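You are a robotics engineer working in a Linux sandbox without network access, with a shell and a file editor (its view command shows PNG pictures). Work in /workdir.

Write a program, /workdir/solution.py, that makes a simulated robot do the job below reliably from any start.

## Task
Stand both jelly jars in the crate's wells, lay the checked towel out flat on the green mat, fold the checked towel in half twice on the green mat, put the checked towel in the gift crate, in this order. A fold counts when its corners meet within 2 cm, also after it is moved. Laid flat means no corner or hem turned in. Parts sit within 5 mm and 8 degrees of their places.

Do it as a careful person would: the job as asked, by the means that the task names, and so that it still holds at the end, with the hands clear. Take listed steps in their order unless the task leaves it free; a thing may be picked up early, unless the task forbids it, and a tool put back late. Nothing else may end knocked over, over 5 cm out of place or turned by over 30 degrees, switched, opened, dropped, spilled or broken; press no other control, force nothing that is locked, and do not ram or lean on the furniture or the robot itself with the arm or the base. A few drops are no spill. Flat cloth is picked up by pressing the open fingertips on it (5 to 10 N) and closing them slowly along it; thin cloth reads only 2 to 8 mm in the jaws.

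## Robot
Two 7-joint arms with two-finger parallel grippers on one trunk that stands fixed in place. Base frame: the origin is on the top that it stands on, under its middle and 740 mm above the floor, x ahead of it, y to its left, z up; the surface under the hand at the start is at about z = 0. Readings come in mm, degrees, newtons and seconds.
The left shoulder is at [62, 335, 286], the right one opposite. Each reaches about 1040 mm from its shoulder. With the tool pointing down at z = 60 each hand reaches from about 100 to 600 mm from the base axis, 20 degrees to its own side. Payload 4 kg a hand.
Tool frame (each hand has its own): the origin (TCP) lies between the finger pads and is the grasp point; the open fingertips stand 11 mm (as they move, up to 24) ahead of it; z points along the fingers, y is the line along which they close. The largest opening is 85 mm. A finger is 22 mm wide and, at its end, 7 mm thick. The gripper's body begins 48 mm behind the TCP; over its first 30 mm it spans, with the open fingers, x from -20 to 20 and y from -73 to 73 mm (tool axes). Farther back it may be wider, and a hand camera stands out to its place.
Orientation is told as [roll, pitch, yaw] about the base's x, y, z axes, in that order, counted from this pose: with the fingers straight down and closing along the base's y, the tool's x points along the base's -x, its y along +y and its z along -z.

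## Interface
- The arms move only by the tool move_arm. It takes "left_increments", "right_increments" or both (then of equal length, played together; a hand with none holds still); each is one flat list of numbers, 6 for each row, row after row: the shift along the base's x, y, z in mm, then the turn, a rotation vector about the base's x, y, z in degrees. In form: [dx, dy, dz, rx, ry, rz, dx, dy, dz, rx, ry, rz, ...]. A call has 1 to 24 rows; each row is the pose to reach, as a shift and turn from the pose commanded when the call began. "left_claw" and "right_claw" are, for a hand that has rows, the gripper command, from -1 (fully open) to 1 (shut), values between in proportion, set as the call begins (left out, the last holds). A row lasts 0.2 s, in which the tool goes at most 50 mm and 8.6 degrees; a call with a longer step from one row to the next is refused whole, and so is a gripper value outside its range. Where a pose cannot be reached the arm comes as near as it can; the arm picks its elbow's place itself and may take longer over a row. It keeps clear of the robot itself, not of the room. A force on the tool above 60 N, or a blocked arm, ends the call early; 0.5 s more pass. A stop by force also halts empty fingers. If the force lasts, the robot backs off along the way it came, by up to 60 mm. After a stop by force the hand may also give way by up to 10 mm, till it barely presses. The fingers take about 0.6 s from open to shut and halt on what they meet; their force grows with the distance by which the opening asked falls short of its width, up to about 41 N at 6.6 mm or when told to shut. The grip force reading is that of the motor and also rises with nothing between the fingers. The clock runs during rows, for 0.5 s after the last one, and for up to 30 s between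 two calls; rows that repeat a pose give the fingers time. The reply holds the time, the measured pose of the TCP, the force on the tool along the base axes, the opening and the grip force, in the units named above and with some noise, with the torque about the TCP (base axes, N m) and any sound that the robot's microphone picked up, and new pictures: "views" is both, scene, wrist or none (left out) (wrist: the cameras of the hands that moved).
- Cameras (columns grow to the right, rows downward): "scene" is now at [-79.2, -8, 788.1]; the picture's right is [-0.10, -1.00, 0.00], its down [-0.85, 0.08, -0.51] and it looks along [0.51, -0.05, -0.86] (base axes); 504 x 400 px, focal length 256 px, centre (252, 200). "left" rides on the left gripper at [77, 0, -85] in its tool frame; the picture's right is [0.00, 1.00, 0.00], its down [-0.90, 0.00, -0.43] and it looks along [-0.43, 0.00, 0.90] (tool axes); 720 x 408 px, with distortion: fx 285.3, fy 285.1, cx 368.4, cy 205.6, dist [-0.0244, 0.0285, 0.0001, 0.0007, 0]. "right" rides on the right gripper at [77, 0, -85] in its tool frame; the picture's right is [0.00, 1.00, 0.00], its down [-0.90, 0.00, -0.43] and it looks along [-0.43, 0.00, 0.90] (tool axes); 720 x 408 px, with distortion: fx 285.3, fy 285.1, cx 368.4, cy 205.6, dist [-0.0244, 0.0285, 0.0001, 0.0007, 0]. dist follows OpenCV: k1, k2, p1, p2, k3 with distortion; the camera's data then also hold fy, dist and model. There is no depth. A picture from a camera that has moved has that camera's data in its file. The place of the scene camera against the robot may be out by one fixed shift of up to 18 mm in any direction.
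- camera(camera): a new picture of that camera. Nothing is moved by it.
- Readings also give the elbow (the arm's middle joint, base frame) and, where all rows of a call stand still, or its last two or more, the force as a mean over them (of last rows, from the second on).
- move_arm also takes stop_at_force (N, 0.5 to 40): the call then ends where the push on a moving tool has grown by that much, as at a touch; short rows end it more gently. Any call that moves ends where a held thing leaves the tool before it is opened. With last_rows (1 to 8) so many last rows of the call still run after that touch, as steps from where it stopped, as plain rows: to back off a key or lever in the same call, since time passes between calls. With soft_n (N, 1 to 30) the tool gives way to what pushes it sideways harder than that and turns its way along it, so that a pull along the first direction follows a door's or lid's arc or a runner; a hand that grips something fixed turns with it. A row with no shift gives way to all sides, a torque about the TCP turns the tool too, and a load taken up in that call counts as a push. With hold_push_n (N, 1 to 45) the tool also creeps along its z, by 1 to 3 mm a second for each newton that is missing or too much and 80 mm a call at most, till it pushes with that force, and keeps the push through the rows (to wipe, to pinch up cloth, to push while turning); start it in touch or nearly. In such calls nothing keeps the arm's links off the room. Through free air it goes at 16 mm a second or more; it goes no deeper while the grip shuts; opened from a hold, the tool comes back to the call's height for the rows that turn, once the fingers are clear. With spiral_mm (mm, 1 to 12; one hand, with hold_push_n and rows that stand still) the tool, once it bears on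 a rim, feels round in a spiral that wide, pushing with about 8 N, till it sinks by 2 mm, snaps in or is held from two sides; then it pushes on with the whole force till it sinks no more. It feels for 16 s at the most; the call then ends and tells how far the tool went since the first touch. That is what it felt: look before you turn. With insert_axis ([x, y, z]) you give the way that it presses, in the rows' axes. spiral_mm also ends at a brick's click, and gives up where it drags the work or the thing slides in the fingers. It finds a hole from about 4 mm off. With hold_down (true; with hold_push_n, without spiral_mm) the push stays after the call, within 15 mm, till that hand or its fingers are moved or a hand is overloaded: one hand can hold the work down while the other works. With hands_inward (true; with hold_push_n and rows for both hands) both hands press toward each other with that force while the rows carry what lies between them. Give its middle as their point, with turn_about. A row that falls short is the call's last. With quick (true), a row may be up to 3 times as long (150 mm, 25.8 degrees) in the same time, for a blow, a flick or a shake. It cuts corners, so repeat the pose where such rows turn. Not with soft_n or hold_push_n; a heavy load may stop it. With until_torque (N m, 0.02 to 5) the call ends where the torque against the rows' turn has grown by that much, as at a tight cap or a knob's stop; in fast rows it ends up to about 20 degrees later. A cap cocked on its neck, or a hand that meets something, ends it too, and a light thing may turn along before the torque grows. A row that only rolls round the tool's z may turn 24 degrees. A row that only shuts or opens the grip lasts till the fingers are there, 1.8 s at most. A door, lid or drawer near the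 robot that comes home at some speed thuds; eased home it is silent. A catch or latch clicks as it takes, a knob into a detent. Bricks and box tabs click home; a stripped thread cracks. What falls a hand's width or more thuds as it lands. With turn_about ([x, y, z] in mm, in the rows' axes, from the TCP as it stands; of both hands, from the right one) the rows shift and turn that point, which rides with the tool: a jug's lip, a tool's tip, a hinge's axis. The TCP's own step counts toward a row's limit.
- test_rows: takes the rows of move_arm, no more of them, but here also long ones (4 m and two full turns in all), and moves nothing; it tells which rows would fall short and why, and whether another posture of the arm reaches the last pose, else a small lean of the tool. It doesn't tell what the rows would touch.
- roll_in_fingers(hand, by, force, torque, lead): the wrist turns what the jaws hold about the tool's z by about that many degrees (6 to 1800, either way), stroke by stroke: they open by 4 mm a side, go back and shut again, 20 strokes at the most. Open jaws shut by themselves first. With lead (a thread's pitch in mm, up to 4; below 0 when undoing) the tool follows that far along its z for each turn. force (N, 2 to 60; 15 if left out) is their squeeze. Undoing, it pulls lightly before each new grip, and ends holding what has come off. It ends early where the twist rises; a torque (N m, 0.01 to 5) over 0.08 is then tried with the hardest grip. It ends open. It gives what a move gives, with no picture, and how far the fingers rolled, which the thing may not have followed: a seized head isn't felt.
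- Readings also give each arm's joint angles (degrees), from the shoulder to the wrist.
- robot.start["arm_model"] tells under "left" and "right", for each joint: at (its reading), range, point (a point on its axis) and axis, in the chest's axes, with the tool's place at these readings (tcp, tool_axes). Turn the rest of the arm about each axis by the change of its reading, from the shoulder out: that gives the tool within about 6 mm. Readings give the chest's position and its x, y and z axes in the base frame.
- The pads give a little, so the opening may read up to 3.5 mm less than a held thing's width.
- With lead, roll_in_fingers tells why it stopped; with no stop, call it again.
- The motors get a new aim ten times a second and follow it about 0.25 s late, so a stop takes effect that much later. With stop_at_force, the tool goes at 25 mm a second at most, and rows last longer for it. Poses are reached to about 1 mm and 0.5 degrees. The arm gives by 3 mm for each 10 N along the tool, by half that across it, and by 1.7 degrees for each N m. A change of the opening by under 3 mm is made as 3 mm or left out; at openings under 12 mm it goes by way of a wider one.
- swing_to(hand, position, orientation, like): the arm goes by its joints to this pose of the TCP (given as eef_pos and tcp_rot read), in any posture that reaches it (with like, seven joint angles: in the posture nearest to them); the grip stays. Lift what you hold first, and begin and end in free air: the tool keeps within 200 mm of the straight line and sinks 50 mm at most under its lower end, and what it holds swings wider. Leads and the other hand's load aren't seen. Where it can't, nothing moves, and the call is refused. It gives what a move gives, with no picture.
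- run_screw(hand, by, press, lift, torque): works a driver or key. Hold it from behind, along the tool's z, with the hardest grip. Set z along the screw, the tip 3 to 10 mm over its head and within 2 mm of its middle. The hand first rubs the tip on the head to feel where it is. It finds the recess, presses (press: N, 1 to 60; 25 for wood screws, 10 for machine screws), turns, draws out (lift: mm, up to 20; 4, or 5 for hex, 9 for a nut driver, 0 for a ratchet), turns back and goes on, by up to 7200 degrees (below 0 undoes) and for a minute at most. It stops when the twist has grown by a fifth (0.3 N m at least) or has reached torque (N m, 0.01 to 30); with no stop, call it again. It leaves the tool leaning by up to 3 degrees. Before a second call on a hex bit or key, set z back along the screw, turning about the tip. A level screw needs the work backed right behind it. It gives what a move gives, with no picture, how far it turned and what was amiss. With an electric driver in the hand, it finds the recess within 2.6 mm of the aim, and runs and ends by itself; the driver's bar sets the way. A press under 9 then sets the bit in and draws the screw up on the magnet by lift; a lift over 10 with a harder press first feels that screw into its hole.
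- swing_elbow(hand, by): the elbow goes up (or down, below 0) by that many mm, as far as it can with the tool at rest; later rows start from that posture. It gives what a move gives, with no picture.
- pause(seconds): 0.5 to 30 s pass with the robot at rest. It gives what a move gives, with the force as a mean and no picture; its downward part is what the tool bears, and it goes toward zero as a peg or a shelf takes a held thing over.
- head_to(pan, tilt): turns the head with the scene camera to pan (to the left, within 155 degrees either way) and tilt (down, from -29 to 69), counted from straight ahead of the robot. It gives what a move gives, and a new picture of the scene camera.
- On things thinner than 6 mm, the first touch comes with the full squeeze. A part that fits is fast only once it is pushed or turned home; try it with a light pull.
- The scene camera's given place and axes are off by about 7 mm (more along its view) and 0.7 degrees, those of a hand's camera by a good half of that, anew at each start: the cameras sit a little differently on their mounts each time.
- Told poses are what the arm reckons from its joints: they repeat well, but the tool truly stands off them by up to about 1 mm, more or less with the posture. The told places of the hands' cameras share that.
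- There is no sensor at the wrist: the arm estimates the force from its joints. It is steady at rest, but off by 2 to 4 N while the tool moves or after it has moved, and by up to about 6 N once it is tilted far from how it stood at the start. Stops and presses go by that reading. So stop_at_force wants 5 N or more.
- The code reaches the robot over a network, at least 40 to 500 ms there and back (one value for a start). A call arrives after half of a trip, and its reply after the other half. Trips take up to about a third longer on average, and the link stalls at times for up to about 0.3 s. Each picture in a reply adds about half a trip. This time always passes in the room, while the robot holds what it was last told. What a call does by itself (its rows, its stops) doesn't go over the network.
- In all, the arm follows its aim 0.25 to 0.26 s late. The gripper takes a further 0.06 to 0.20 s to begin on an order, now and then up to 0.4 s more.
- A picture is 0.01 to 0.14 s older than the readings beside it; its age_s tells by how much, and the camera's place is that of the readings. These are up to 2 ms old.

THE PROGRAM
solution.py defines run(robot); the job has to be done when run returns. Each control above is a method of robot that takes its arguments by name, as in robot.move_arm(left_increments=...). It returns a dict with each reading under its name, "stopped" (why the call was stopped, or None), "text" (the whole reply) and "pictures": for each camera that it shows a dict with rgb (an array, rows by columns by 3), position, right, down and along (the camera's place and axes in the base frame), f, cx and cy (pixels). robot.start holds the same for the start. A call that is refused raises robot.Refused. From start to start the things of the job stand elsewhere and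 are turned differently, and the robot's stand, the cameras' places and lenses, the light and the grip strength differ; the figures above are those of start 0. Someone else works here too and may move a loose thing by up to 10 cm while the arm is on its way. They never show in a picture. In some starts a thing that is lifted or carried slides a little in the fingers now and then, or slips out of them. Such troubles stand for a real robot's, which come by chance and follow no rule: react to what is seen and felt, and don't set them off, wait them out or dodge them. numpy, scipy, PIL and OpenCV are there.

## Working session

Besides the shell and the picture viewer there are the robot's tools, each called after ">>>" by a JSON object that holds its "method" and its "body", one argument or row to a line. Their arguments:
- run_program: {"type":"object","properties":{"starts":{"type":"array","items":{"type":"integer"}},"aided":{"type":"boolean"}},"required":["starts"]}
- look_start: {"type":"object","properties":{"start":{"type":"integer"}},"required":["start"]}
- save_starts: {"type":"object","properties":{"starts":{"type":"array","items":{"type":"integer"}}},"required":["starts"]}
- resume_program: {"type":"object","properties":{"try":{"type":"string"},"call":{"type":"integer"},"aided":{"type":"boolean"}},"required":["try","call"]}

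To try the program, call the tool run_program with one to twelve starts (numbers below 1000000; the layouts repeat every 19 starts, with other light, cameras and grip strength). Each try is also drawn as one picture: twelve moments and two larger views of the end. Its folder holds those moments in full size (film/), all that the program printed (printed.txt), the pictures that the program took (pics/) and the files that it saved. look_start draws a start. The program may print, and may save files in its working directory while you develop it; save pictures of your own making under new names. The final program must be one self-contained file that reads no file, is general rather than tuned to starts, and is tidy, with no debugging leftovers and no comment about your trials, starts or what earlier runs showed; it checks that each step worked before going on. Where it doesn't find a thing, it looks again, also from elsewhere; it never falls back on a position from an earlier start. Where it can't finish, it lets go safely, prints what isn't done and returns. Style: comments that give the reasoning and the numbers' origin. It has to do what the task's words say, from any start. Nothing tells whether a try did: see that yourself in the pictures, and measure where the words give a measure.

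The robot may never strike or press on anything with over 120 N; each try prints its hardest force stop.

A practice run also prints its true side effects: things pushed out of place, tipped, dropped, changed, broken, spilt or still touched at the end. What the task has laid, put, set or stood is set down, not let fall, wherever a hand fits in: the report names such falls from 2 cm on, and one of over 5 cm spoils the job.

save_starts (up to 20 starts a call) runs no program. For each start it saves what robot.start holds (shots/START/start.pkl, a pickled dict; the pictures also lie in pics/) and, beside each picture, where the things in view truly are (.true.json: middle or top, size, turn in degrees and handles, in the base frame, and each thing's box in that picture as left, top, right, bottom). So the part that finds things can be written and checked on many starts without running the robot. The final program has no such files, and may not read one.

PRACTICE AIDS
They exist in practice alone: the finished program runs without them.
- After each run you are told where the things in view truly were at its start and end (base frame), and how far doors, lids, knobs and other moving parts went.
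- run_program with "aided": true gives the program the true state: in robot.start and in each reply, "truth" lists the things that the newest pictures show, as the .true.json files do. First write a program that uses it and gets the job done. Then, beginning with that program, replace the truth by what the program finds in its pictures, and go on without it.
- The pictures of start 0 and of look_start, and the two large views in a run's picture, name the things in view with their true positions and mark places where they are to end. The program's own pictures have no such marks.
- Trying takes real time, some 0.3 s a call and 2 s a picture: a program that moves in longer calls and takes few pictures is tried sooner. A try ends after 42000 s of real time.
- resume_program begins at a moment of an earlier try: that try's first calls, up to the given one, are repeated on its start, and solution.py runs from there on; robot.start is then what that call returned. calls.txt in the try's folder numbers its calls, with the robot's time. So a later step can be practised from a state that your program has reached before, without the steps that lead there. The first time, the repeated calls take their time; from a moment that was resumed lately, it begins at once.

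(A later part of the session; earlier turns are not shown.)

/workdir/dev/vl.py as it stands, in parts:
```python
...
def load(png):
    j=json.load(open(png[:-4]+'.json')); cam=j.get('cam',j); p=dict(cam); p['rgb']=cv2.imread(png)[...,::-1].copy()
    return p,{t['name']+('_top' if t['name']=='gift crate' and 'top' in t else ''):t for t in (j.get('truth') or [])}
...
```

```bash
cd /workdir && cat dev/e4.py dev/mock.py dev/kin.py dev/m4.py dev/ttow.py dev/draw.py dev/vl.py dev/tcal2.py dev/tlid.py dev/lg.py dev/mont.py; ls runs runs/005_start7 | head -120
```

```text
STARTS={(569,264):0,(537,324):1,(558,366):2,(414,348):3,(558,291):4,(276,435):5,(602,305):6,(473,343):7,(602,107):8,(477,364):9,(503,331):10,(503,233):11,(502,411):12,(398,402):13,(352,363):14,(379,381):15,(236,285):16,(469,362):16,(262,369):17,(502,362):18}
def which(robot):
    for t in robot.start['truth']:
        if 'jar' in t['name'] and tuple(int(v) for v in t['centre'][:2]) in STARTS: return STARTS[tuple(int(v) for v in t['centre'][:2])]
def look(b,M,tag,park=True):
    up={h:[at(b.pose(h),110)] for h in HANDS}
    up['right'].append(eye([M[0]+70,M[1]-20,470],0,22)); up['left'].append(P([M[0]+120,M[1]+330],260,60))
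    b.move(up,views='both',tag=tag,w={'left':60,'right':60})
def corner_pose(h,C,e,n,var,mid):
    e,n=unit(e),unit(n)
    a,c,w,d={0:(16,8,44,n),1:(16,14,70,n),2:(16,28,40,n),3:(12,12,56,e+n),4:(17,17,56,e-n),5:(16,16,50,n)}[var]
    q=reach_lean(h,C[:2]+a*e+c*n,yaw_near(h,d,mid))
    return q,w
def run(robot):
    b=B(robot); k=which(robot); var=[0,1,3,9,14,5,10,15,4,7,11,6].index(k)%6; log('start',k,'var',var)
    M=np.array(b.truth['green mat']['top'][:2]); K=np.array(b.truth['gift crate_top']['top'][:2])
    for it in range(3):
        c=b.corners(); m=np.array(b.truth['checked towel']['centre'])
        if it==0:
            Q={}
            for h,C in (('left',c[2]),('right',c[1])):
                u=unit((m-C)[:2]); Q[h]=reach_lean(h,C[:2]+14*u,yaw_near(h,[-u[1],u[0]],90 if h=='left' else -90),0)
            Q['left']=reach_lean('left',Q['left'][:2],120,15); Q['right']=reach_lean('right',Q['right'][:2],-80,15)
            b.move({'left':[at(Q['left'],250,d=(-60,120))],'right':[at(Q['right'],250,d=(0,-40))]},tag='near')
            pinch(b,Q,44,'u0')
        else:
            e=unit((c[1]-c[2])[:2]); n=np.array([-e[1],e[0]]); Q={}
            for h,C,s in (('left',c[2],1),('right',c[1],-1)): Q[h],w=corner_pose(h,C,s*e,n,var,90*s)
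            b.move({h:[at(q,200)] for h,q in Q.items()},tag='near')
            pinch(b,Q,w,f'u{it}')
        yc=M[1]+30; yw={h:(Q[h][3] if it else 90*(1 if h=='left' else -1)) for h in HANDS}
        def pair(x,z,half,lr=(0,-30),ll=(0,10)): return {'left':P([x,yc+half],z,yw['left'],ll),'right':P([x,yc-half],z,yw['right'],lr)}
        A=pair(M[0]+220,350,165)
        b.move({h:[at(Q[h],120),A[h]] for h in HANDS},tag='lift',views='scene')
        b.move({h:[q] for h,q in pair(M[0]+220,350,235).items()},stop_at_force=5,step=10,tag='stretch',views='scene')
        half=(b.pose('left')[1]-b.pose('right')[1])/2-3
        b.move({h:[pair(M[0]+220+dx,350+dz,half)[h] for dx,dz in ((-50,20),(30,-20),(-50,20),(30,-20),(0,0))] for h in HANDS},step=140,turn=20,quick=True,hold=3,tag='shake',views='scene')
        lr=(12,-33)
        b.move({h:[pair(x,z,half,l)[h] for x,z,l in ((M[0]+230,290,(0,-30)),(M[0]+20,90,(0,-33)),(M[0]-105,14,lr))] for h in HANDS},step=35,tag='lay',views='both')
        b.stay(HANDS,2,w={'left':50,'right':50},tag='open',views='wrist')
        look(b,M,f'flat{it}')
        t=b.truth['checked towel']; print('lay',it,t['lies_open'],b.corners().astype(int).tolist())
        if t['lies_open']>0.93: break
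    else: return
    # fold 1
    c=b.corners(); n=unit((c[0]+c[3]-c[1]-c[2])[:2]); e=unit((c[1]-c[2])[:2]); Q={}; G={}
    for h,C,T,s in (('left',c[2],c[3],1),('right',c[1],c[0],-1)):
        Q[h],w=corner_pose(h,C,s*e,n,var,90*s); G[h]=T[:2]+((Q[h][:2]-C[:2])@e)*e-14*n
    b.move({h:[at(q,200)] for h,q in Q.items()},tag='near')
    pinch(b,Q,w,'f1')
    def arc(h,f,z,l): q=at(Q[h],z,dl=l*n); q[:2]+=(G[h]-Q[h][:2])*f; return q
    b.move({h:[arc(h,.08,45,0),arc(h,.4,125,8)] for h in HANDS},step=30,tag='f1mid',views='both')
    b.move({h:[arc(h,.6,115,15),arc(h,.92,40,25),arc(h,1,18,25)] for h in HANDS},step=30,tag='f1end',views='wrist')
    b.stay(HANDS,2,w={'left':30,'right':30},tag='f1open',views='wrist')
    b.move({h:[at(b.pose(h),d=25*n,dz=15)] for h in HANDS},step=20,tag='f1back')
    look(b,M,'fold1')
    c=b.corners(); print('fold1',c.astype(int).tolist(),np.linalg.norm(c[2]-c[3]).round(),np.linalg.norm(c[1]-c[0]).round())
    # fold 2, one hand, right end to the left
    A=(c[0]+c[1])[:2]/2; Bq=(c[2]+c[3])[:2]/2; n=unit(Bq-A); e=np.array([-n[1],n[0]])
    a,cc,w={0:(65,8,44),1:(65,14,70),2:(65,28,40),3:(45,12,56),4:(55,20,80),5:(55,16,50)}[var]
    q=reach_lean('right',A+a*e+cc*n,yaw_near('right',n,-180)); G=Bq+a*e-14*n; Q={'right':q}; G={'right':G}
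    b.move({'right':[at(q,200)],'left':[P([M[0]+120,M[1]+520],260,60)]},tag='near')
    pinch(b,Q,w,'f2',z=5); h='right'
    b.move({h:[arc(h,.06,45,0),arc(h,.43,195,8)]},step=30,tag='f2mid',views='both')
    b.move({h:[arc(h,.57,185,12),arc(h,.94,45,25),arc(h,1,22,25)]},step=30,tag='f2end',views='both')
    b.stay([h],2,w={h:30},tag='f2open',views='wrist')
    b.move({h:[at(b.pose(h),d=25*n,dz=20)]},step=20,tag='f2back')
    look(b,M,'fold2')
    c=b.corners(); print('fold2',c.astype(int).tolist(),np.linalg.norm(c[:,None]-c,axis=2).max().round())
import sys, pickle, json, numpy as np, os, importlib.util, tempfile
from scipy.spatial.transform import Rotation as Rot
sys.path.insert(0,'/workdir/dev'); import kin
R0=np.diag([-1.,1,-1])
class Refused(Exception): pass
class Mock:
    Refused=Refused
    def __init__(s,k,truth=True):
        s.start=pickle.load(open(f'/workdir/shots/{k}/start.pkl','rb'))
        if truth: s.start['truth']=json.load(open(f'/workdir/shots/{k}/pics/000_scene.true.json'))['things']
        s.st=dict(s.start); s.q={h:np.array(s.start[h+'_joint angles']) for h in('left','right')}; s.n=0; s.hook=None
    def move_arm(s,**k):
        st=dict(s.st); st['pictures']={}; s.n+=1; m=3 if k.get('quick') else 1
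        for h in('left','right'):
            if h+'_increments' not in k: continue
            rows=np.array(k[h+'_increments']).reshape(-1,6); assert 1<=len(rows)<=24
            p0=np.array(st[h+'_eef_pos']); Ra=Rot.from_euler('xyz',st[h+'_tcp_rot'],degrees=True); last=np.zeros(6); worst=0
            for r in rows:
                assert np.linalg.norm(r[:3]-last[:3])<=50*m,(s.n,r,last)
                assert np.degrees((Rot.from_rotvec(r[3:],degrees=True)*Rot.from_rotvec(last[3:],degrees=True).inv()).magnitude())<=8.6*m,(s.n,r,last)
                last=r; R=Rot.from_rotvec(r[3:],degrees=True)*Ra
                s.q[h],e=kin.ik(h,p0+r[:3],R.as_matrix()@R0,s.q[h],25); worst=max(worst,e)
            if worst>3: print('   IK call',s.n,h,'err',round(worst),s.q[h].round(),(p0+r[:3]).round())
            st[h+'_eef_pos']=(p0+r[:3]).tolist(); st[h+'_tcp_rot']=R.as_euler('xyz',degrees=True).tolist()
            if h+'_claw' in k: st[h+'_grip_width']=max(2,(1-k[h+'_claw'])*42.5)
        st['time']=round(st['time']+0.2*len(rows)+0.7,1)
        if s.hook: s.hook(s,st,k)
        s.st=st; return st
def load():
    os.chdir(tempfile.mkdtemp()); sp=importlib.util.spec_from_file_location('sol','/workdir/solution.py'); m=importlib.util.module_from_spec(sp); sp.loader.exec_module(m); return m
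import pickle, numpy as np
from scipy.spatial.transform import Rotation as Rot
s=pickle.load(open('/workdir/shots/0/start.pkl','rb')); AM=s['arm_model']; CH=np.array([0,0,285.7])
def fk(h,q):
    m=AM[h]; R=np.eye(3); t=np.zeros(3); pts=[]; axs=[]
    for p,a,q0,qi in zip(m['point'],m['axis'],m['at'],q):
        p=np.array(p)+CH; a=np.array(a)/np.linalg.norm(a)
        pts.append(R@p+t); axs.append(R@a)
        Q=Rot.from_rotvec(a*np.radians(qi-q0)).as_matrix()
        t=R@(p-Q@p)+t; R=R@Q
    return R@(np.array(m['tcp'])+CH)+t, R@np.array(m['tool_axes']).T, np.array(pts), np.array(axs)
def ik(h,p,R,q,it=60):
    q=np.array(q,float); lo,hi=np.array(AM[h]['range']).T
    for _ in range(it):
        P,Q,pts,axs=fk(h,q)
        e=np.r_[p-P,200*Rot.from_matrix(R@Q.T).as_rotvec()]
        if np.linalg.norm(e)<0.3: break
        J=np.vstack([np.cross(axs,P-pts).T,200*axs.T])
        free=np.ones(7,bool)
        for k in range(3):
            Jf=J*free
            dq=Jf.T@np.linalg.solve(Jf@Jf.T+25*np.eye(6),e)
            bad=((q>=hi-1e-6)&(dq>0))|((q<=lo+1e-6)&(dq<0))
            if not bad.any(): break
            free&=~bad
        dq=np.degrees(dq); dq*=min(1,10/max(1e-9,np.abs(dq).max()))
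        q=np.clip(q+dq,lo,hi)
    return q,np.linalg.norm(e)
if __name__=='__main__':
    for h,q in(('left',[6.2,18.3,-18.6,87.0,-4.6,98.6,155.1]),('right',[-78.4,17.8,-136.7,78.0,48.3,85.2,132.4]),('right',[-25.3,64.5,-67.2,106.7,69.5,62.6,168.7])):
        P,Q,pts,_=fk(h,q); print(P.round(1),pts.round(0).tolist(), np.linalg.norm(np.diff(pts,axis=0),axis=1).round(0))
import sys; sys.path.insert(0,'/workdir/dev'); from mock import *
m=load()
for k in [0,1,3,9,14,5,10,15,4,7,11,6]:
    r=Mock(k); M=np.array([t for t in r.start['truth'] if 'mat' in t['name']][0]['top'])
    def hook(s,st,kw):
        if kw.get('right_claw')==m.claw_for(60) and kw.get('views'):
            s.c=getattr(s,'c',0)+1
            import copy; T=copy.deepcopy(st['truth']); t=[t for t in T if 'towel' in t['name']][0]
            x0=-115 if s.c<3 else 185
            t['own_corners']=(M+[[185,-195,0],[x0,-195,0],[x0,255,0],[185,255,0]]).tolist(); t['lies_open']=.5*s.c; st['truth']=T
    r.hook=hook; print('start',k); m.run(r); print('time',r.st['time'])
import sys,time,json,glob; sys.path.insert(0,'/workdir/dev')
exec(''.join(open(f).read() for f in sorted(glob.glob('/workdir/src/[012]*.py'))))
from vl import load
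exec(open('/workdir/dev/draw.py').read())
np.set_printoptions(precision=2,suppress=True,linewidth=200)
fs=sorted(glob.glob('/workdir/runs/005_start*/*flat*_right.png')); ims=[]
for f in fs:
    p,T=load(f); v=View(p,'right'); M=np.array(T['green mat']['top'][:2]); c=T.get('gift crate',{'centre':M+[18,405],'yaw':90})
    t0=time.time(); t=Towel(v,M+[40,0],3,[(np.r_[c['centre'][:2],c['yaw']-90],(380,260))]); dt=time.time()-t0
    im=draw(t,T.get('checked towel',{}).get('own_corners',[]))[130:500,90:580].copy()
    cv2.putText(im,f.split('runs/')[1][4:-10]+f' {t.area/436/297:.2f} {T["checked towel"]["lies_open"]} {dt:.1f}s',(4,14),0,.45,(0,255,255)); ims.append(im)
while len(ims)%20: ims.append(ims[0]*0)
for n in range(0,len(ims),20): cv2.imwrite(f'/workdir/view/t{n//20}.png',np.vstack([np.hstack(ims[i:i+4]) for i in range(n,n+20,4)]))

def draw(t,truth=(),marks=()):
    im=t.plan.rgb[...,::-1].astype(np.uint8).transpose(1,0,2)[::-1,::-1].copy(); H,W=im.shape[:2]
    def px(xy):
        i=np.round((np.array(xy[:2])-t.plan.low)/t.plan.step).astype(int); return (int(W-1-i[1]),int(H-1-i[0]))
    if t.area:
        for q,w,n in zip(t.line,t.hem,left_of(t.tangent)):
            cv2.line(im,px(q),px(q-n*(1+10*abs(w))),(0,0,0) if abs(w)<.55 else (0,255,0) if w>0 else (255,0,255),1)
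        for p in t.tips():
            cv2.circle(im,px(p.point),3,(0,0,255),-1)
            for h in p.hems: cv2.line(im,px(p.point),px(p.point+40*h),(255,0,0),2)
            if p.quality: cv2.putText(im,f'{p.quality:.1f}',px(p.point+25*p.inward),0,.5,(0,0,0),2)
        for (s,a,b),c in zip(ranked_pairs(t),((255,255,0),(160,120,0))):
            cv2.line(im,px(a.point),px(b.point),c,1); cv2.putText(im,f'{s:.0f}',px((a.point+b.point)/2),0,.45,c,2)
    for i,q in enumerate(truth): cv2.circle(im,px(q),6,(255,255,255),1); cv2.putText(im,str(i),px(np.array(q[:2])+[6,-6]),0,.45,(255,0,0),1)
    for q in marks: cv2.drawMarker(im,px(q),(0,0,0),cv2.MARKER_CROSS,9,2)
    return im
import json, cv2, numpy as np, glob
def load(png):
    j=json.load(open(png[:-4]+'.json')); cam=j.get('cam',j); p=dict(cam); p['rgb']=cv2.imread(png)[...,::-1].copy()
    return p,{t['name']+('_top' if t['name']=='gift crate' and 'top' in t else ''):t for t in (j.get('truth') or [])}
def project(p,X):
    R=np.array([p['right'],p['down'],p['along']]); c=(X-np.array(p['position']))@R.T
    x,y=c[...,0]/c[...,2],c[...,1]/c[...,2]; k=p.get('dist') or [0]*5; r=x*x+y*y; g=1+k[0]*r+k[1]*r*r+k[4]*r**3
    u=x*g+2*k[2]*x*y+k[3]*(r+2*x*x); v=y*g+k[2]*(r+2*y*y)+2*k[3]*x*y
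    return np.stack([p['f']*u+p['cx'],p.get('fy',p['f'])*v+p['cy']],-1)
def rect(p,x0,x1,y0,y1,z,res=1.):
    xs=np.arange(x1,x0,-res); ys=np.arange(y1,y0,-res); X=np.stack(np.broadcast_arrays(xs[:,None],ys[None],z),-1).astype(float)
    uv=project(p,X).astype(np.float32); return cv2.remap(p['rgb'],uv[...,0],uv[...,1],cv2.INTER_CUBIC)
import sys,time,json,glob; sys.path.insert(0,'/workdir/dev')
exec(''.join(open(f).read() for f in sorted(glob.glob('/workdir/src/[01]*.py'))))
from vl import load
np.set_printoptions(precision=2,suppress=True,linewidth=200)
k=int(sys.argv[1])
T=json.load(open(f'/workdir/shots/{k}/pics/000_scene.true.json'))['things']
M=[t for t in T if t['name']=='green mat'][0]['top'][:2]; C=[t for t in T if t['name']=='gift crate' and 'centre' in t][0]['centre'][:2]
L=lambda n,c: View(load(f'/workdir/runs/004_start{k}/pics/{n:03d}_{c}.png')[0],c)
boxes={MAT:np.array([*M,0]),CRATE:np.array([*C,0])}; mounts={'left':np.zeros(6),'right':np.zeros(6)}
views=[L(n,c) for n in (0,1,3) for c in('left','right')]
f=fit_boxes(views,boxes,mounts); print(mounts)
ims=[]
for v in views:
    im=cv2.resize(v.rgb[...,::-1].astype(np.uint8),None,fx=1.4,fy=1.4)
    for kind in boxes:
        local,n=box_outline(kind); z=kind.height; P=placed(boxes[kind],local); o=placed(boxes[kind],n)-boxes[kind][:2]
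        s,g=find_steps(v,kind.mix,P,o,z,8,kind.contrast)
        for a,b in zip(v.pixels(at_height(P,z))[g],v.pixels(at_height(P+5*s[:,None]*o,z))[g]):
            cv2.line(im,tuple(((a+.5)*1.4).astype(int)),tuple(((b+.5)*1.4).astype(int)),(255,0,255),1)
    cv2.polylines(im,[(f*1.4).astype(np.int32) for f in FINGER_SHADOWS],True,(0,255,255))
    ims.append(im)
cv2.imwrite('/workdir/view/a.png',np.vstack([np.hstack(ims[i:i+2]) for i in (0,2,4)]))
import sys,time,json,glob; sys.path.insert(0,'/workdir/dev')
exec(''.join(open(f).read() for f in sorted(glob.glob('/workdir/src/[01]*.py'))))
from vl import load
ims=[]
for k in (1,2,6,8,14,16):
    T=json.load(open(f'/workdir/shots/{k}/pics/000_scene.true.json'))['things']
    J=np.array([t['centre'][:2] for t in T if 'jar' in t['name']]); row=[]
    for f in sorted(glob.glob(f'/workdir/runs/004_start{k}/pics/0*_left.png')):
        v=View(load(f)[0],'left')
        for j in J:
            p=Plan(v,j-45,j+45,82,0.5)
            if p.seen[90,90] and len(row)<5 and v.place[2]>170:
                im=p.rgb[...,::-1].astype(np.uint8).copy(); cv2.putText(im,f[-12:-9]+f' {v.place[2]:.0f}',(2,12),0,.4,(0,255,255))
                s=cv2.applyColorMap(np.clip(share(p.rgb,(.5,.5,-1))*255,0,255).astype(np.uint8),cv2.COLORMAP_TURBO); row.append(np.hstack([im,s]))
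    row+=[row[0]*0]*(5-len(row)); ims.append(np.hstack(row))
cv2.imwrite('/workdir/view/a.png',np.vstack(ims))
import sys,re
# compact log view: lg.py run pattern
for run in sys.argv[2:]:
    print('==',run)
    L=open(f'/workdir/runs/{run}/log.txt').read().split('\n')
    for l in L:
        if re.search(sys.argv[1],l):
            l=re.sub(r' wall \d+','',l); l=re.sub(r'outline.*','',l); l=re.sub(r'\s+',' ',l); l=re.sub(r'(\d)\.\d? ',r'\1 ',l); l=l.replace('[ ','[').replace(', ',',')
            print(l[:260])
import sys, cv2, numpy as np
# usage: mont.py out cols scale files...
out,cols,sc=sys.argv[1],int(sys.argv[2]),float(sys.argv[3])
ims=[]
for f in sys.argv[4:]:
    im=cv2.imread(f); im=cv2.resize(im,None,fx=sc,fy=sc,interpolation=cv2.INTER_AREA if sc<1 else cv2.INTER_CUBIC)
    cv2.putText(im,f.split('/')[-1][:-4],(4,14),0,0.5,(0,255,255),1); ims.append(im)
H=max(i.shape[0] for i in ims); W=max(i.shape[1] for i in ims)
ims=[cv2.copyMakeBorder(i,0,H-i.shape[0],0,W-i.shape[1],0) for i in ims]
while len(ims)%cols: ims.append(np.zeros_like(ims[0]))
cv2.imwrite(out,np.vstack([np.hstack(ims[j:j+cols]) for j in range(0,len(ims),cols)]))
runs:
002_start0
003_start0
003_start7
004_start1
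004_start14
004_start16
004_start2
004_start6
004_start8
005_start0
005_start1
005_start10
005_start11
005_start14
005_start15
005_start3
005_start4
005_start5
005_start6
005_start7
005_start9

runs/005_start7:
calls.txt
film
film.png
log.txt
p002_u0over_left.json
p002_u0over_left.png
p002_u0over_right.json
p002_u0over_right.png
p005_u0shut_left.json
p005_u0shut_left.png
p005_u0shut_right.json
p005_u0shut_right.png
p006_lift_scene.json
p006_lift_scene.png
p007_stretch_scene.json
p007_stretch_scene.png
p008_shake_scene.json
p008_shake_scene.png
p009_lay_left.json
p009_lay_left.png
p009_lay_right.json
p009_lay_right.png
p009_lay_scene.json
p009_lay_scene.png
p010_open_left.json
p010_open_left.png
p010_open_right.json
p010_open_right.png
p011_flat0_left.json
p011_flat0_left.png
p011_flat0_right.json
p011_flat0_right.png
p011_flat0_scene.json
p011_flat0_scene.png
p013_u1over_left.json
p013_u1over_left.png
p013_u1over_right.json
p013_u1over_right.png
p016_u1shut_left.json
p016_u1shut_left.png
p016_u1shut_right.json
p016_u1shut_right.png
p017_lift_scene.json
p017_lift_scene.png
p018_stretch_scene.json
p018_stretch_scene.png
p019_shake_scene.json
p019_shake_scene.png
p020_lay_left.json
p020_lay_left.png
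p020_lay_right.json
p020_lay_right.png
p020_lay_scene.json
p020_lay_scene.png
p021_open_left.json
p021_open_left.png
p021_open_right.json
p021_open_right.png
p022_flat1_left.json
p022_flat1_left.png
p022_flat1_right.json
p022_flat1_right.png
p022_flat1_scene.json
p022_flat1_scene.png
p024_u2over_left.json
p024_u2over_left.png
p024_u2over_right.json
p024_u2over_right.png
p027_u2shut_left.json
p027_u2shut_left.png
p027_u2shut_right.json
p027_u2shut_right.png
p028_lift_scene.json
p028_lift_scene.png
p029_stretch_scene.json
p029_stretch_scene.png
p030_shake_scene.json
p030_shake_scene.png
p031_lay_left.json
p031_lay_left.png
p031_lay_right.json
p031_lay_right.png
p031_lay_scene.json
p031_lay_scene.png
p032_open_left.json
p032_open_left.png
p032_open_right.json
p032_open_right.png
p033_flat2_left.json
p033_flat2_left.png
p033_flat2_right.json
p033_flat2_right.png
p033_flat2_scene.json
p033_flat2_scene.png
pics
printed.txt
```

View /workdir/view/t0.png

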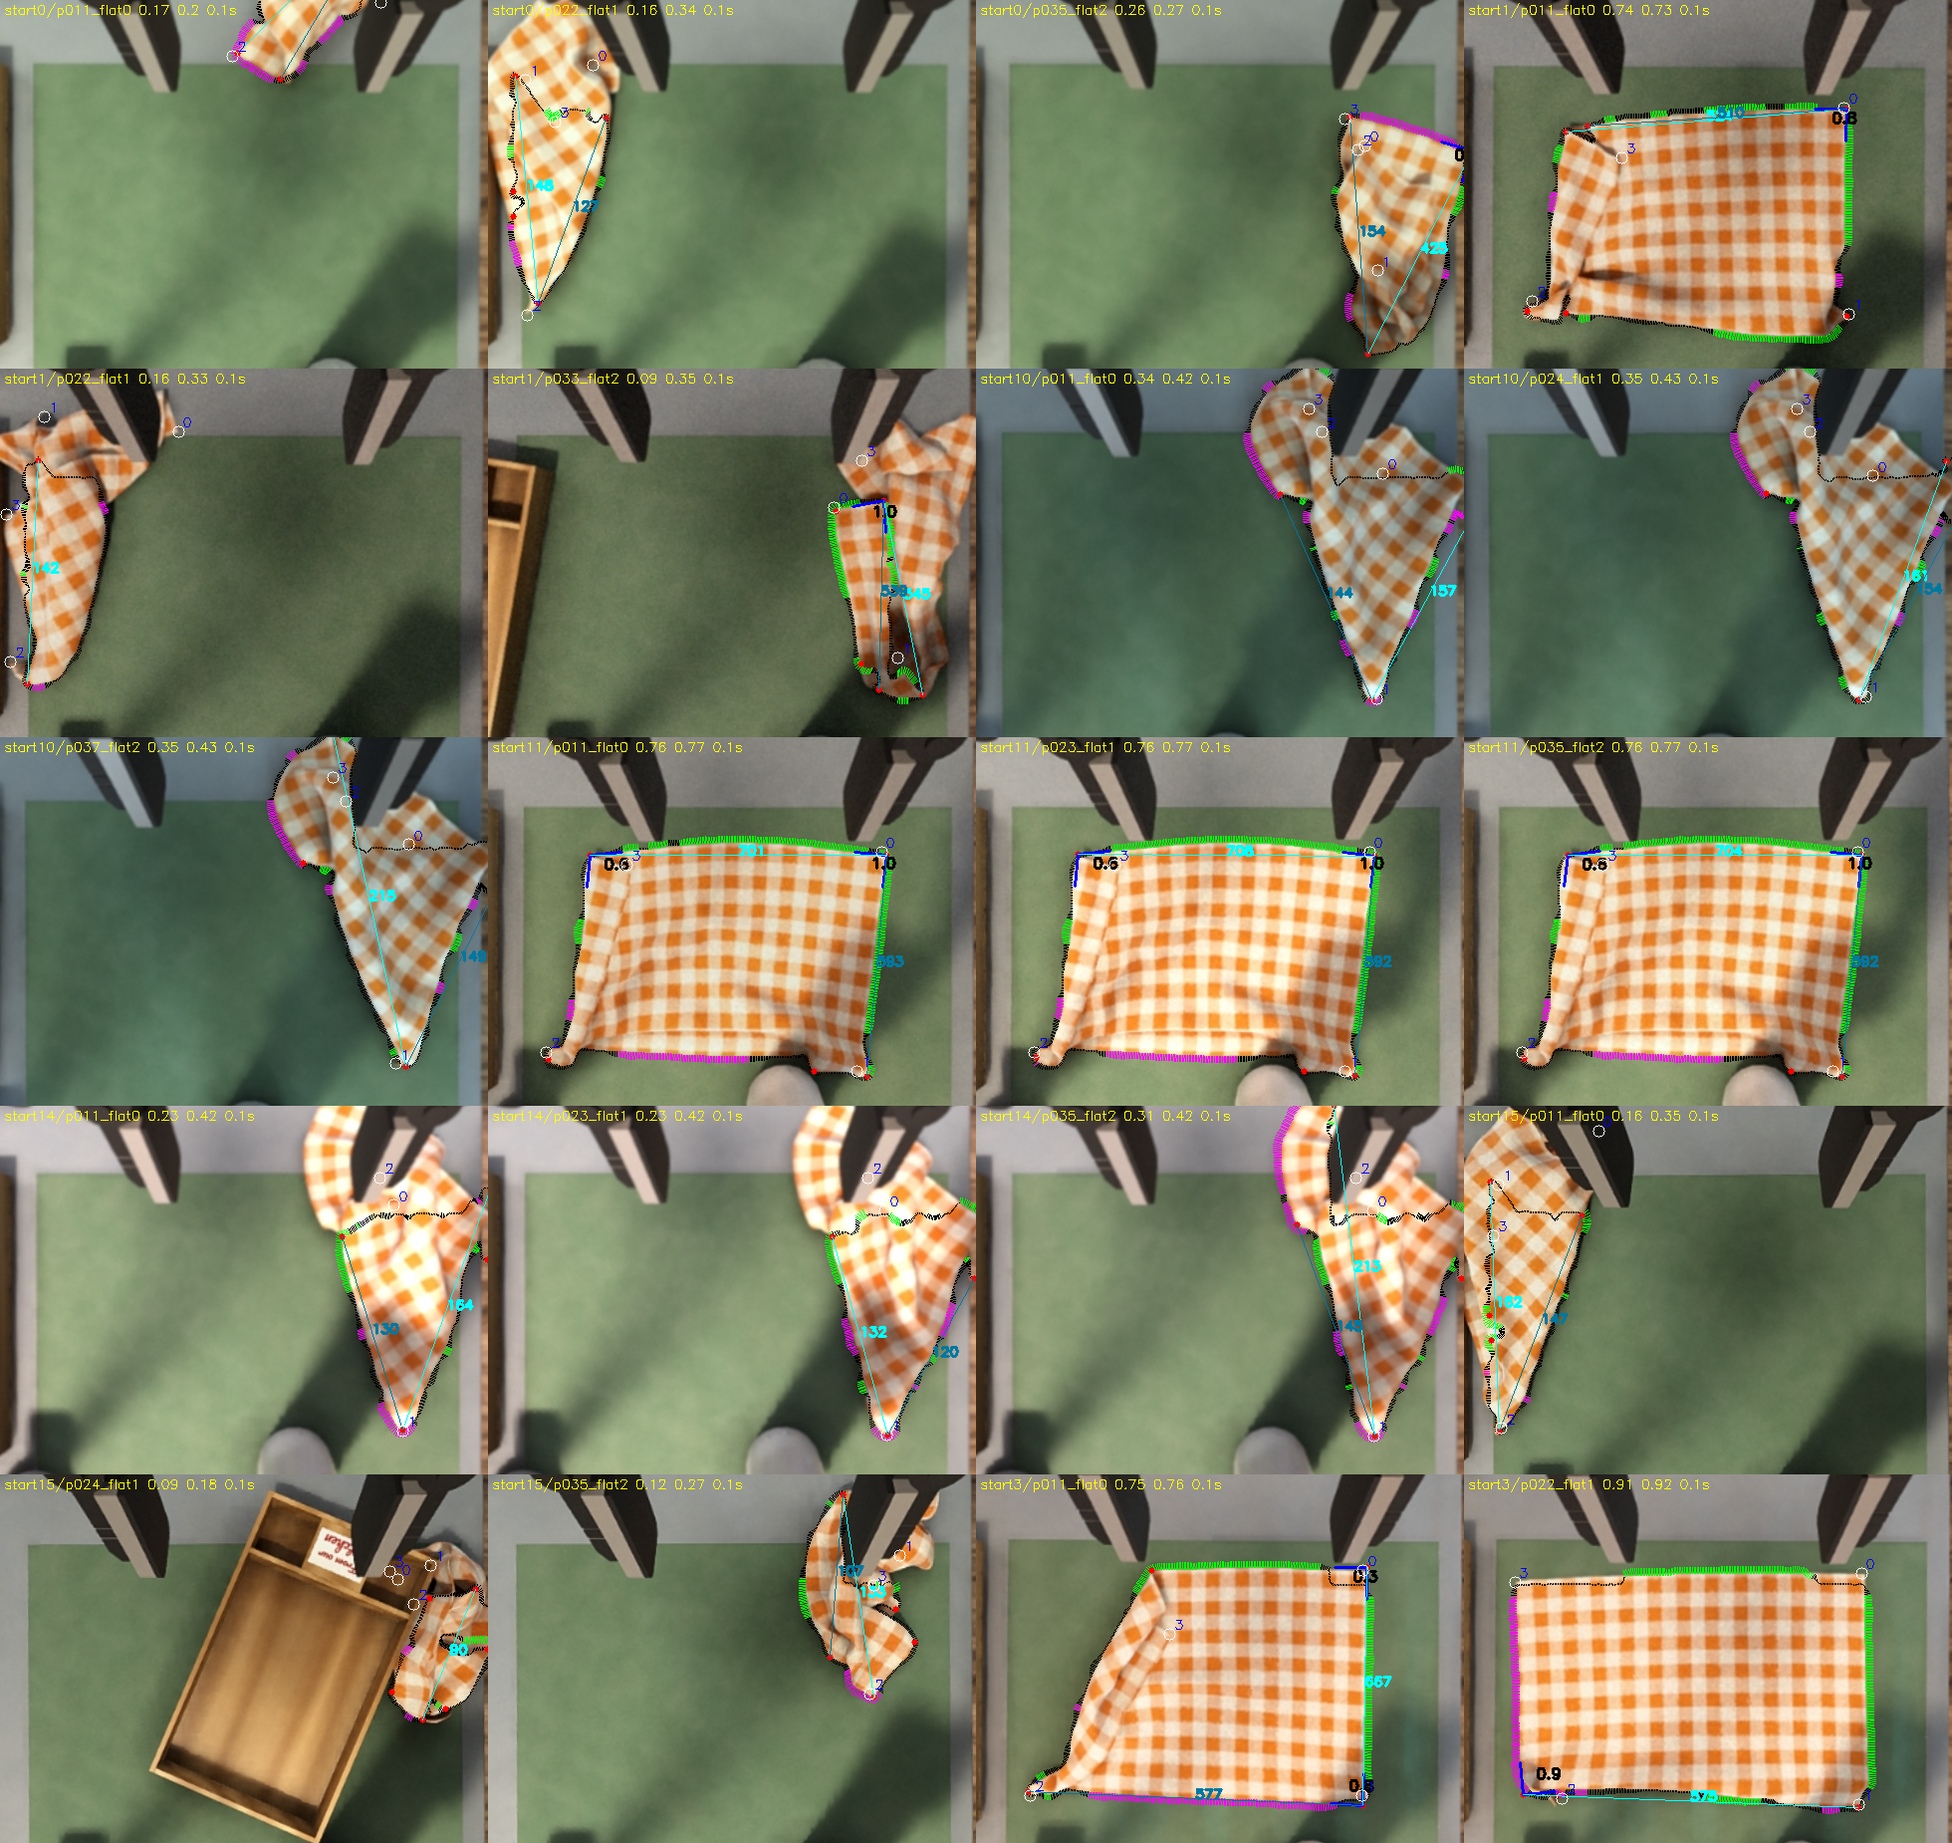

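```bash
cd /workdir && cat dev/e3.py; sed -n 1,200p dev/xlib.py | head -70; cat dev/tcal.py; grep -rh -i "short\|reach" runs/003_start0/log.txt runs/003_start0/printed.txt runs/002_start0/printed.txt | cut -c1-400 | head -12
```

```text
def run(robot):
    b=B(robot); T=robot.start['truth']
    def th(n): return [t for t in b.st['truth'] if t['name']==n]
    M=np.array(th('green mat')[0]['top'])*[1,1,0]
    C=np.array([t for t in th('gift crate') if 'centre' in t][0]['centre'])*[1,1,0]
    J=[np.array(t['centre']) for t in th('cactus jelly jar')]
    def eye2(pos,yaw,pitch):
        R=rpy(0,pitch,yaw); return (np.array(pos,float)-R@np.array([77,0,-85]),R)
    b.path({'left':[eye2([400,330,430],0,15)],'right':[eye2(M+[90,-60,470],0,25)]},views='both',hold=1,tag='v1')
    b.path({'left':[eye2(M+[60,280,380],90,15)],'right':[eye2(M+[60,-200,380],-90,15)]},views='wrist',hold=1,tag='v2')
    b.path({'left':[eye2(M+[170,380,330],180,5)],'right':[eye2(M+[170,-60,350],-180,5)]},views='wrist',hold=1,tag='v3')
    print(robot.test_rows(right_increments=[0,0,0,0,0,0, -300,-200,-200,0,0,0, -300,-200,-240,0,0,0])['text'])
    wells=[C+[136.5,-67,0],C+[136.5,67,0]]
    J.sort(key=lambda j:np.linalg.norm(j[:2]-wells[0][:2]))
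    for j,w in zip(J,wells):
        d=j[:2]-[62,335]; r=np.linalg.norm(d); a=np.degrees(np.arctan2(d[1],d[0]))
        lean=np.degrees(np.arcsin(max(0,(290-r)/310)))
        R=tool(180+a,lean,a)
        b.path({'left':[([j[0],j[1],170],R)]},claw={'left':-1},views='wrist',tag='over')
        j=min([np.array(t['centre']) for t in th('cactus jelly jar')],key=lambda q:np.linalg.norm(q-j)); print('jar',j,lean)
        b.path({'left':[([j[0],j[1],150],R),([j[0],j[1],64],R)]},step=30,tag='down')
        b.go('left',claw=1,views='wrist',tag='shut')
        b.path({'left':[([j[0],j[1],122],R),([w[0],w[1],122],R)]},views='wrist',tag='carry'); print(th('cactus jelly jar'))
        b.path({'left':[([w[0],w[1],108],R)]},tag='down')
        b.path({'left':[([w[0],w[1],62],R)]},stop_at_force=8,step=8,tag='insert')
        b.go('left',claw=claw_for(75),tag='open')
        b.path({'left':[([w[0],w[1],180],R)]},views='wrist',tag='up'); print(th('cactus jelly jar'))
    b.path({'left':[eye2(C+[160,0,300],180,15)]},claw={'left':-1},views='both',tag='check')
import numpy as np, time, pickle, json
from scipy.spatial.transform import Rotation as Rot
R0=np.diag([-1.,1,-1])
def rpy(r,p,y): return Rot.from_euler('xyz',[r,p,y],degrees=True).as_matrix()@R0
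def torpy(R): return Rot.from_matrix(R@R0).as_euler('xyz',degrees=True)
class B:
    def __init__(s,robot):
        s.r=robot; s.st=robot.start; s.n=0; s.log=[]
    def pos(s,h): return np.array(s.st[h+'_eef_pos'],float)
    def rot(s,h): return rpy(*s.st[h+'_tcp_rot'])
    def upd(s,st,tag=''):
        s.st=st; s.n+=1
        print(s.n,tag,'t',st['time'],st['stopped'],*[f"{h[0]}:{st[h+'_eef_pos']} {st[h+'_tcp_rot']} F{st[h+'_contact_force']} w{st[h+'_grip_width']}" for h in('left','right')], 'wall',round(time.time()%10000,1))
        return st
    def towel(s):
        for t in s.st.get('truth',[]):
            if 'towel' in t['name']: return t
    def rows(s,h,way,n):
        p0,Ra=s.pos(h),s.rot(h); out=[]; p,R=p0,Ra
        for (q,Q),k in zip(way,n):
            q=p if q is None else np.array(q,float); Q=R if Q is None else Q
            rv=Rot.from_matrix(Q@R.T).as_rotvec()
            for i in range(1,k+1):
                out.append((p+(q-p)*i/k, Rot.from_rotvec(rv*i/k).as_matrix()@R))
            p,R=q,Q
        return out
    def path(s,paths,step=45,ang=8,claw={},tag='',hold=0,**kw):
        L=len(next(iter(paths.values()))); n=[1]*L
        for h,way in paths.items():
            p,R=s.pos(h),s.rot(h)
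            for i,(q,Q) in enumerate(way):
                q=p if q is None else np.array(q,float); Q=R if Q is None else Q
                st=step[i] if isinstance(step,(list,tuple)) else step
                n[i]=max(n[i],int(np.ceil(np.linalg.norm(q-p)/st)),int(np.ceil(np.degrees(Rot.from_matrix(Q@R.T).magnitude())/ang)))
                p,R=q,Q
        rows={h:s.rows(h,w,n) for h,w in paths.items()}
        for h in rows: rows[h]+= [rows[h][-1]]*hold
        N=sum(n)+hold
        base={h:(s.pos(h),s.rot(h)) for h in paths}
        views=kw.pop('views',None)
        for a in range(0,N,24):
            args=dict(kw)
            if views and a+24>=N: args['views']=views
            for h in paths:
                p0,Ra=base[h]
                args[h+'_increments']=[float(v) for p,R in rows[h][a:a+24] for v in np.r_[p-p0,np.degrees(Rot.from_matrix(R@Ra.T).as_rotvec())]]
                if h in claw: args[h+'_claw']=claw[h]
                base[h]=rows[h][min(a+24,N)-1]
            s.upd(s.r.move_arm(**args),tag)
            if s.st['stopped']: break
        return s.st
    def go(s,h,p=None,R=None,claw=None,**kw):
        return s.path({h:[(p,R)]},claw={} if claw is None else {h:claw},**kw)
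    def cam(s,c):
        st=s.upd(s.r.camera(camera=c),'cam '+c); print('   ',s.towel()); return st['pictures'][c]
def claw_for(w): return float(np.clip(1-2*w/85,-1,1))
TIP=24.
def tool(yaw,lean=0,toward=0):
    a=np.radians(toward); ax=np.array([-np.sin(a),np.cos(a),0])
    return Rot.from_rotvec(ax*np.radians(lean)).as_matrix()@rpy(0,0,yaw)
def tp(tip,R): return (np.array(tip,float)-TIP*R[:,2],R)
def eye(pos,yaw):
    R=rpy(0,25.5,yaw); return (np.array(pos,float)-R@np.array([77,0,-85]),R)
def short(t): return t and {k:t[k] for k in t if k not in('name','corners')}
import sys,time,json,glob; sys.path.insert(0,'/workdir/dev')
exec(''.join(open(f).read() for f in sorted(glob.glob('/workdir/src/[01]*.py'))))
from vl import load
np.set_printoptions(precision=2,suppress=True,linewidth=200)
for k in (1,2,6,8,14,16):
    T=json.load(open(f'/workdir/shots/{k}/pics/000_scene.true.json'))['things']
    M=[t for t in T if t['name']=='green mat'][0]['top'][:2]; C=[t for t in T if t['name']=='gift crate' and 'centre' in t][0]['centre'][:2]
    J=np.array([t['centre'][:2] for t in T if 'jar' in t['name']])
    L=lambda n,c: View(load(f'/workdir/runs/004_start{k}/pics/{n:03d}_{c}.png')[0],c)
    t0=time.time()
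    m0=find_box(L(0,'scene'),MAT); c0=find_box(L(0,'scene'),CRATE)
    m=find_box(L(1,'right'),MAT); c=find_box(L(3,'left'),CRATE); c1=find_box(L(1,'left'),CRATE)
    t1=time.time()
    print(k,M,C,'coarse',m0,c0,m,c,c1)
    boxes={MAT:m,CRATE:c}; mounts={'left':np.zeros(6),'right':np.zeros(6)}
    views=[L(n,c) for n in (0,1,3) for c in('left','right')]
    f=fit_boxes(views,boxes,mounts)
    print('   ',boxes[MAT]-[*M,0],boxes[CRATE]-[*C,0],mounts,list(f.values()),round(t1-t0,2),round(time.time()-t1,2))
    for n in range(0,30):
        try: v=L(n,'left')
        except Exception: continue
        v.set_mount(mounts['left'])
        K=np.vstack([J,np.array(C)+[[136.5,67],[136.5,-67]]]); print('      lids',n,round(v.place[2]),[((c-K[dist(K,c).argmin()]),round(r,2),round(float(s),2),round(e,2)) for c,r,s,e in find_lids(v,*WORK_AREA,82)])grep: runs/003_start0/log.txt: No such file or directory
```

```bash
cd /workdir && cat runs/004_start1/log.txt | cut -c1-230 | head -50; python3 -c "
import json
for t in json.load(open('shots/0/pics/000_scene.true.json'))['things']: print(t)"
```

```text
{'name': 'cactus jelly jar', 'centre': [569.0, 264.0, 41.0], 'size': [56.0, 56.0, 82.0], 'yaw': -40.0, 'tilt': 0, 'foot_top_z': [0.0, 82.0], 'box': [155, 151, 175, 174]}
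{'name': 'cactus jelly jar', 'centre': [441.0, 357.0, 41.0], 'size': [56.0, 56.0, 82.0], 'yaw': 64.0, 'tilt': 0, 'foot_top_z': [0.0, 82.0], 'box': [124, 181, 147, 204]}
{'name': 'checked towel', 'centre': [578.0, -309.0, 25.0], 'corners': [[656.0, -263.0, 33.0], [488.0, -209.0, 1.0], [458.0, -281.0, 19.0], [684.0, -408.0, 25.0]], 'top_z': 73.0, 'own_corners': [[684.0, -408.0, 25.0], [593.0, -399.0, 1.0], [488.0, -209.0, 1.0], [617.0, -369.0, 46.0]], 'lies_open': 0.19, 'box': [290, 133, 332, 180]}
{'name': 'green mat', 'top': [285.0, -220.0, 2.0], 'size': [530.0, 380.0], 'yaw': 90.0}
{'name': 'gift crate', 'top': [269.0, 185.0, 5.0], 'size': [196.0, 267.0], 'yaw': 90.0}
{'name': 'gift crate', 'centre': [303.0, 185.0, 20.0], 'size': [208.0, 347.0, 40.0], 'yaw': 90.0, 'tilt': 0, 'foot_top_z': [0.0, 40.0], 'box': [146, 179, 219, 284]}cat: runs/004_start1/log.txt: No such file or directory
```

```bash
cd /workdir && cat runs/004_start1/printed.txt | cut -c1-330 | head -50; grep -h -i "short\|reach" runs/00[234]*/printed.txt | cut -c1-500 | head -12; python3 dev/mont.py view/a.png 3 0.9 runs/004_start1/pics/00[0-3]_{left,right}.png runs/004_start1/pics/000_scene.png
```

```text
1 v1 t 1.7 None l:[452.6, 330.8, 328.1] [-0.1, 15.0, 0.3] F[0.7, 0.5, 0.4] w85.2 r:[408.8, -279.6, 360.2] [0.1, 24.9, 0.2] F[0.5, 0.5, 2.4] w85.2 wall 1722.4
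2 v2 t 5.8 None l:[344.6, 111.1, 277.8] [0.2, 15.0, 89.7] F[0.9, 0.6, -0.7] w85.2 r:[344.4, -473.4, 277.9] [0.0, 15.0, -90.2] F[-0.2, 1.6, 1.0] w85.2 wall 1737.8
3 v3 t 9.9 None l:[386.4, 160.5, 238.6] [-0.3, 4.9, -180.0] F[0.9, -1.0, -1.8] w85.2 r:[386.7, -279.0, 259.1] [-0.1, 5.1, 179.8] F[0.4, -0.6, 1.1] w85.2 wall 1753.5
right hand would fall short: row 2, 3 (row 2: joint 4 at its end (1 is at the shoulder); short by 204.0 mm and 0.0 degrees; no clear posture reaches the last pose from here; it does with the tool turned by [30.0, 0.0, 3.0] degrees about the base axes)
4 over t 13.6 None l:[536.3, 324.1, 170.1] [0.0, 0.1, 178.9] F[0.7, 1.1, -0.2] w85.2 r:[386.6, -279.2, 259.0] [-0.2, 5.1, 179.8] F[0.4, -0.8, 1.1] w85.2 wall 1767.6
jar [537. 324.  41.] 0.0
5 down t 16.3 None l:[537.1, 324.4, 64.3] [0.0, 0.1, 178.4] F[-0.8, -0.8, 0.2] w85.2 r:[386.5, -279.2, 259.0] [-0.2, 5.1, 179.8] F[0.5, -0.7, 1.0] w85.2 wall 1775.6
6 shut t 18.3 None l:[537.1, 323.7, 64.3] [0.0, 0.1, 178.4] F[-0.3, -1.4, 1.1] w55.7 r:[386.5, -279.2, 259.1] [-0.2, 5.1, 179.8] F[0.4, -0.6, 1.1] w85.2 wall 1784.8
7 carry t 21.0 None l:[439.4, 118.6, 121.7] [0.2, -0.2, 178.6] F[0.3, -0.4, -1.9] w55.7 r:[386.5, -279.2, 259.1] [-0.1, 5.1, 179.8] F[0.4, -0.6, 1.0] w85.2 wall 1799.7
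[{'name': 'cactus jelly jar', 'centre': [440.0, 119.0, 98.0], 'size': [56.0, 56.0, 82.0], 'yaw': -131.0, 'tilt': 0, 'foot_top_z': [57.0, 140.0]}, {'name': 'cactus jelly jar', 'centre': [447.0, 370.0, 41.0], 'size': [56.0, 56.0, 82.0], 'yaw': 177.0, 'tilt': 0, 'foot_top_z': [0.0, 82.0]}]
8 down t 22.3 None l:[440.3, 117.8, 108.1] [-0.2, 0.3, 178.5] F[0.5, -0.2, -3.4] w55.7 r:[386.5, -279.2, 259.1] [-0.1, 5.1, 179.8] F[0.4, -0.7, 1.0] w85.2 wall 1806.5
9 insert t 25.2 stopped in row 6 (left hand): the force on the tool changed by as much as was asked; the commanded pose now lies on the row's line, as far along as the tool got l:[439.1, 117.8, 69.3] [0.0, -0.2, 178.9] F[0.7, -0.7, -1.6] w55.7 r:[386.5, -279.3, 259.1] [-0.2, 5.1, 179.8] F[0.4, -0.7, 1.1] w85.2 wall 1818.9
10 open t 26.5 None l:[439.2, 117.7, 69.5] [0.0, -0.2, 178.9] F[0.8, -0.5, 0.7] w74.9 r:[386.5, -279.2, 259.1] [-0.2, 5.1, 179.8] F[0.4, -0.6, 1.0] w85.2 wall 1824.0
11 up t 28.2 None l:[439.3, 117.9, 180.1] [0.2, 0.1, 178.8] F[0.1, -0.8, -2.0] w74.9 r:[386.5, -279.2, 259.0] [-0.2, 5.1, 179.8] F[0.4, -0.7, 1.1] w85.2 wall 1830.4
[{'name': 'cactus jelly jar', 'centre': [439.0, 118.0, 46.0], 'size': [56.0, 56.0, 82.0], 'yaw': -131.0, 'tilt': 0, 'foot_top_z': [5.0, 87.0]}, {'name': 'cactus jelly jar', 'centre': [447.0, 370.0, 41.0], 'size': [56.0, 56.0, 82.0], 'yaw': 177.0, 'tilt': 0, 'foot_top_z': [0.0, 82.0]}]
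12 over t 30.7 None l:[447.1, 371.1, 169.9] [-0.1, -0.3, -174.9] F[0.3, 0.1, 0.2] w84.7 r:[386.5, -279.0, 259.1] [-0.1, 5.1, 179.8] F[0.3, -0.7, 1.1] w85.2 wall 1841.2
jar [447. 370.  41.] 0.0
13 down t 32.7 None l:[447.0, 369.3, 63.8] [-0.1, 0.1, -174.9] F[1.5, -0.7, -0.3] w84.7 r:[386.5, -279.3, 259.1] [-0.1, 5.1, 179.8] F[0.4, -0.6, 1.1] w85.2 wall 1848.1
14 shut t 34.7 None l:[447.1, 368.9, 64.3] [-0.1, 0.2, -174.9] F[0.8, -0.1, 0.8] w55.7 r:[386.5, -279.3, 259.1] [-0.2, 5.1, 179.8] F[0.4, -0.6, 1.1] w85.2 wall 1856.9
15 carry t 36.9 None l:[439.8, 252.0, 121.5] [0.1, -0.1, -174.8] F[-1.5, 0.6, -3.3] w55.7 r:[386.5, -279.3, 259.1] [-0.1, 5.1, 179.8] F[0.4, -0.7, 1.1] w85.2 wall 1867.6
[{'name': 'cactus jelly jar', 'centre': [439.0, 118.0, 46.0], 'size': [56.0, 56.0, 82.0], 'yaw': -131.0, 'tilt': 0, 'foot_top_z': [5.0, 87.0]}, {'name': 'cactus jelly jar', 'centre': [440.0, 253.0, 98.0], 'size': [56.0, 56.0, 82.0], 'yaw': 177.0, 'tilt': 0, 'foot_top_z': [57.0, 140.0]}]
16 down t 38.2 None l:[439.2, 252.3, 108.0] [0.2, -0.1, -174.8] F[-0.3, 1.7, -2.5] w55.7 r:[386.5, -279.2, 259.1] [-0.2, 5.1, 179.8] F[0.4, -0.6, 1.1] w85.2 wall 1873.9
17 insert t 41.1 stopped in row 6 (left hand): the force on the tool changed by as much as was asked; the commanded pose now lies on the row's line, as far along as the tool got l:[439.5, 252.3, 69.2] [0.0, 0.2, -174.7] F[-0.5, 1.9, -2.3] w55.7 r:[386.5, -279.2, 259.1] [-0.2, 5.1, 179.8] F[0.5, -0.6, 1.1] w85.2 wall 1887.7
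18 open t 42.4 None l:[439.7, 252.3, 69.3] [0.0, 0.2, -174.7] F[-0.4, 2.2, 0.0] w74.9 r:[386.5, -279.2, 259.1] [-0.2, 5.1, 179.8] F[0.4, -0.6, 1.0] w85.2 wall 1893.7
19 up t 43.9 None l:[439.0, 251.6, 180.5] [0.0, 0.2, -174.8] F[-0.2, -0.7, -0.6] w74.9 r:[386.5, -279.2, 259.0] [-0.2, 5.1, 179.8] F[0.5, -0.6, 1.2] w85.2 wall 1900.2
[{'name': 'cactus jelly jar', 'centre': [439.0, 118.0, 46.0], 'size': [56.0, 56.0, 82.0], 'yaw': -131.0, 'tilt': 0, 'foot_top_z': [5.0, 87.0]}, {'name': 'cactus jelly jar', 'centre': [440.0, 253.0, 46.0], 'size': [56.0, 56.0, 82.0], 'yaw': 177.0, 'tilt': 0, 'foot_top_z': [5.0, 87.0]}]
20 check t 45.5 None l:[410.3, 184.8, 197.2] [-0.2, 15.0, 180.0] F[-0.8, 1.0, -1.0] w85.2 r:[386.5, -279.2, 259.1] [-0.2, 5.1, 179.8] F[0.5, -0.6, 1.2] w85.2 wall 1907.3
right hand would fall short: row 2, 3 (row 2: joint 4 at its end (1 is at the shoulder); short by 204.0 mm and 0.0 degrees; no clear posture reaches the last pose from here; it does with the tool turned by [30.0, 0.0, 3.0] degrees about the base axes)
right hand would fall short: row 2, 3 (row 2: joint 4 at its end (1 is at the shoulder); short by 218.0 mm and 0.0 degrees; no clear posture reaches the last pose from here; it does with the tool turned by [15.0, 0.0, 1.0] degrees about the base axes)
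right hand would fall short: row 2, 3 (row 2: joint 4 at its end (1 is at the shoulder); short by 217.0 mm and 0.0 degrees; no clear posture reaches the last pose from here; it does with the tool turned by [15.0, 0.0, 1.0] degrees about the base axes)
right hand would fall short: row 2, 3 (row 2: joint 4 at its end (1 is at the shoulder); short by 205.0 mm and 0.0 degrees; no clear posture reaches the last pose from here; it does with the tool turned by [30.0, 0.0, 3.0] degrees about the base axes)
right hand would fall short: row 2, 3 (row 2: joint 4 at its end (1 is at the shoulder); short by 205.0 mm and 0.0 degrees; no clear posture reaches the last pose from here; it does with the tool turned by [30.0, 0.0, 2.0] degrees about the base axes)
every row is in reach
```

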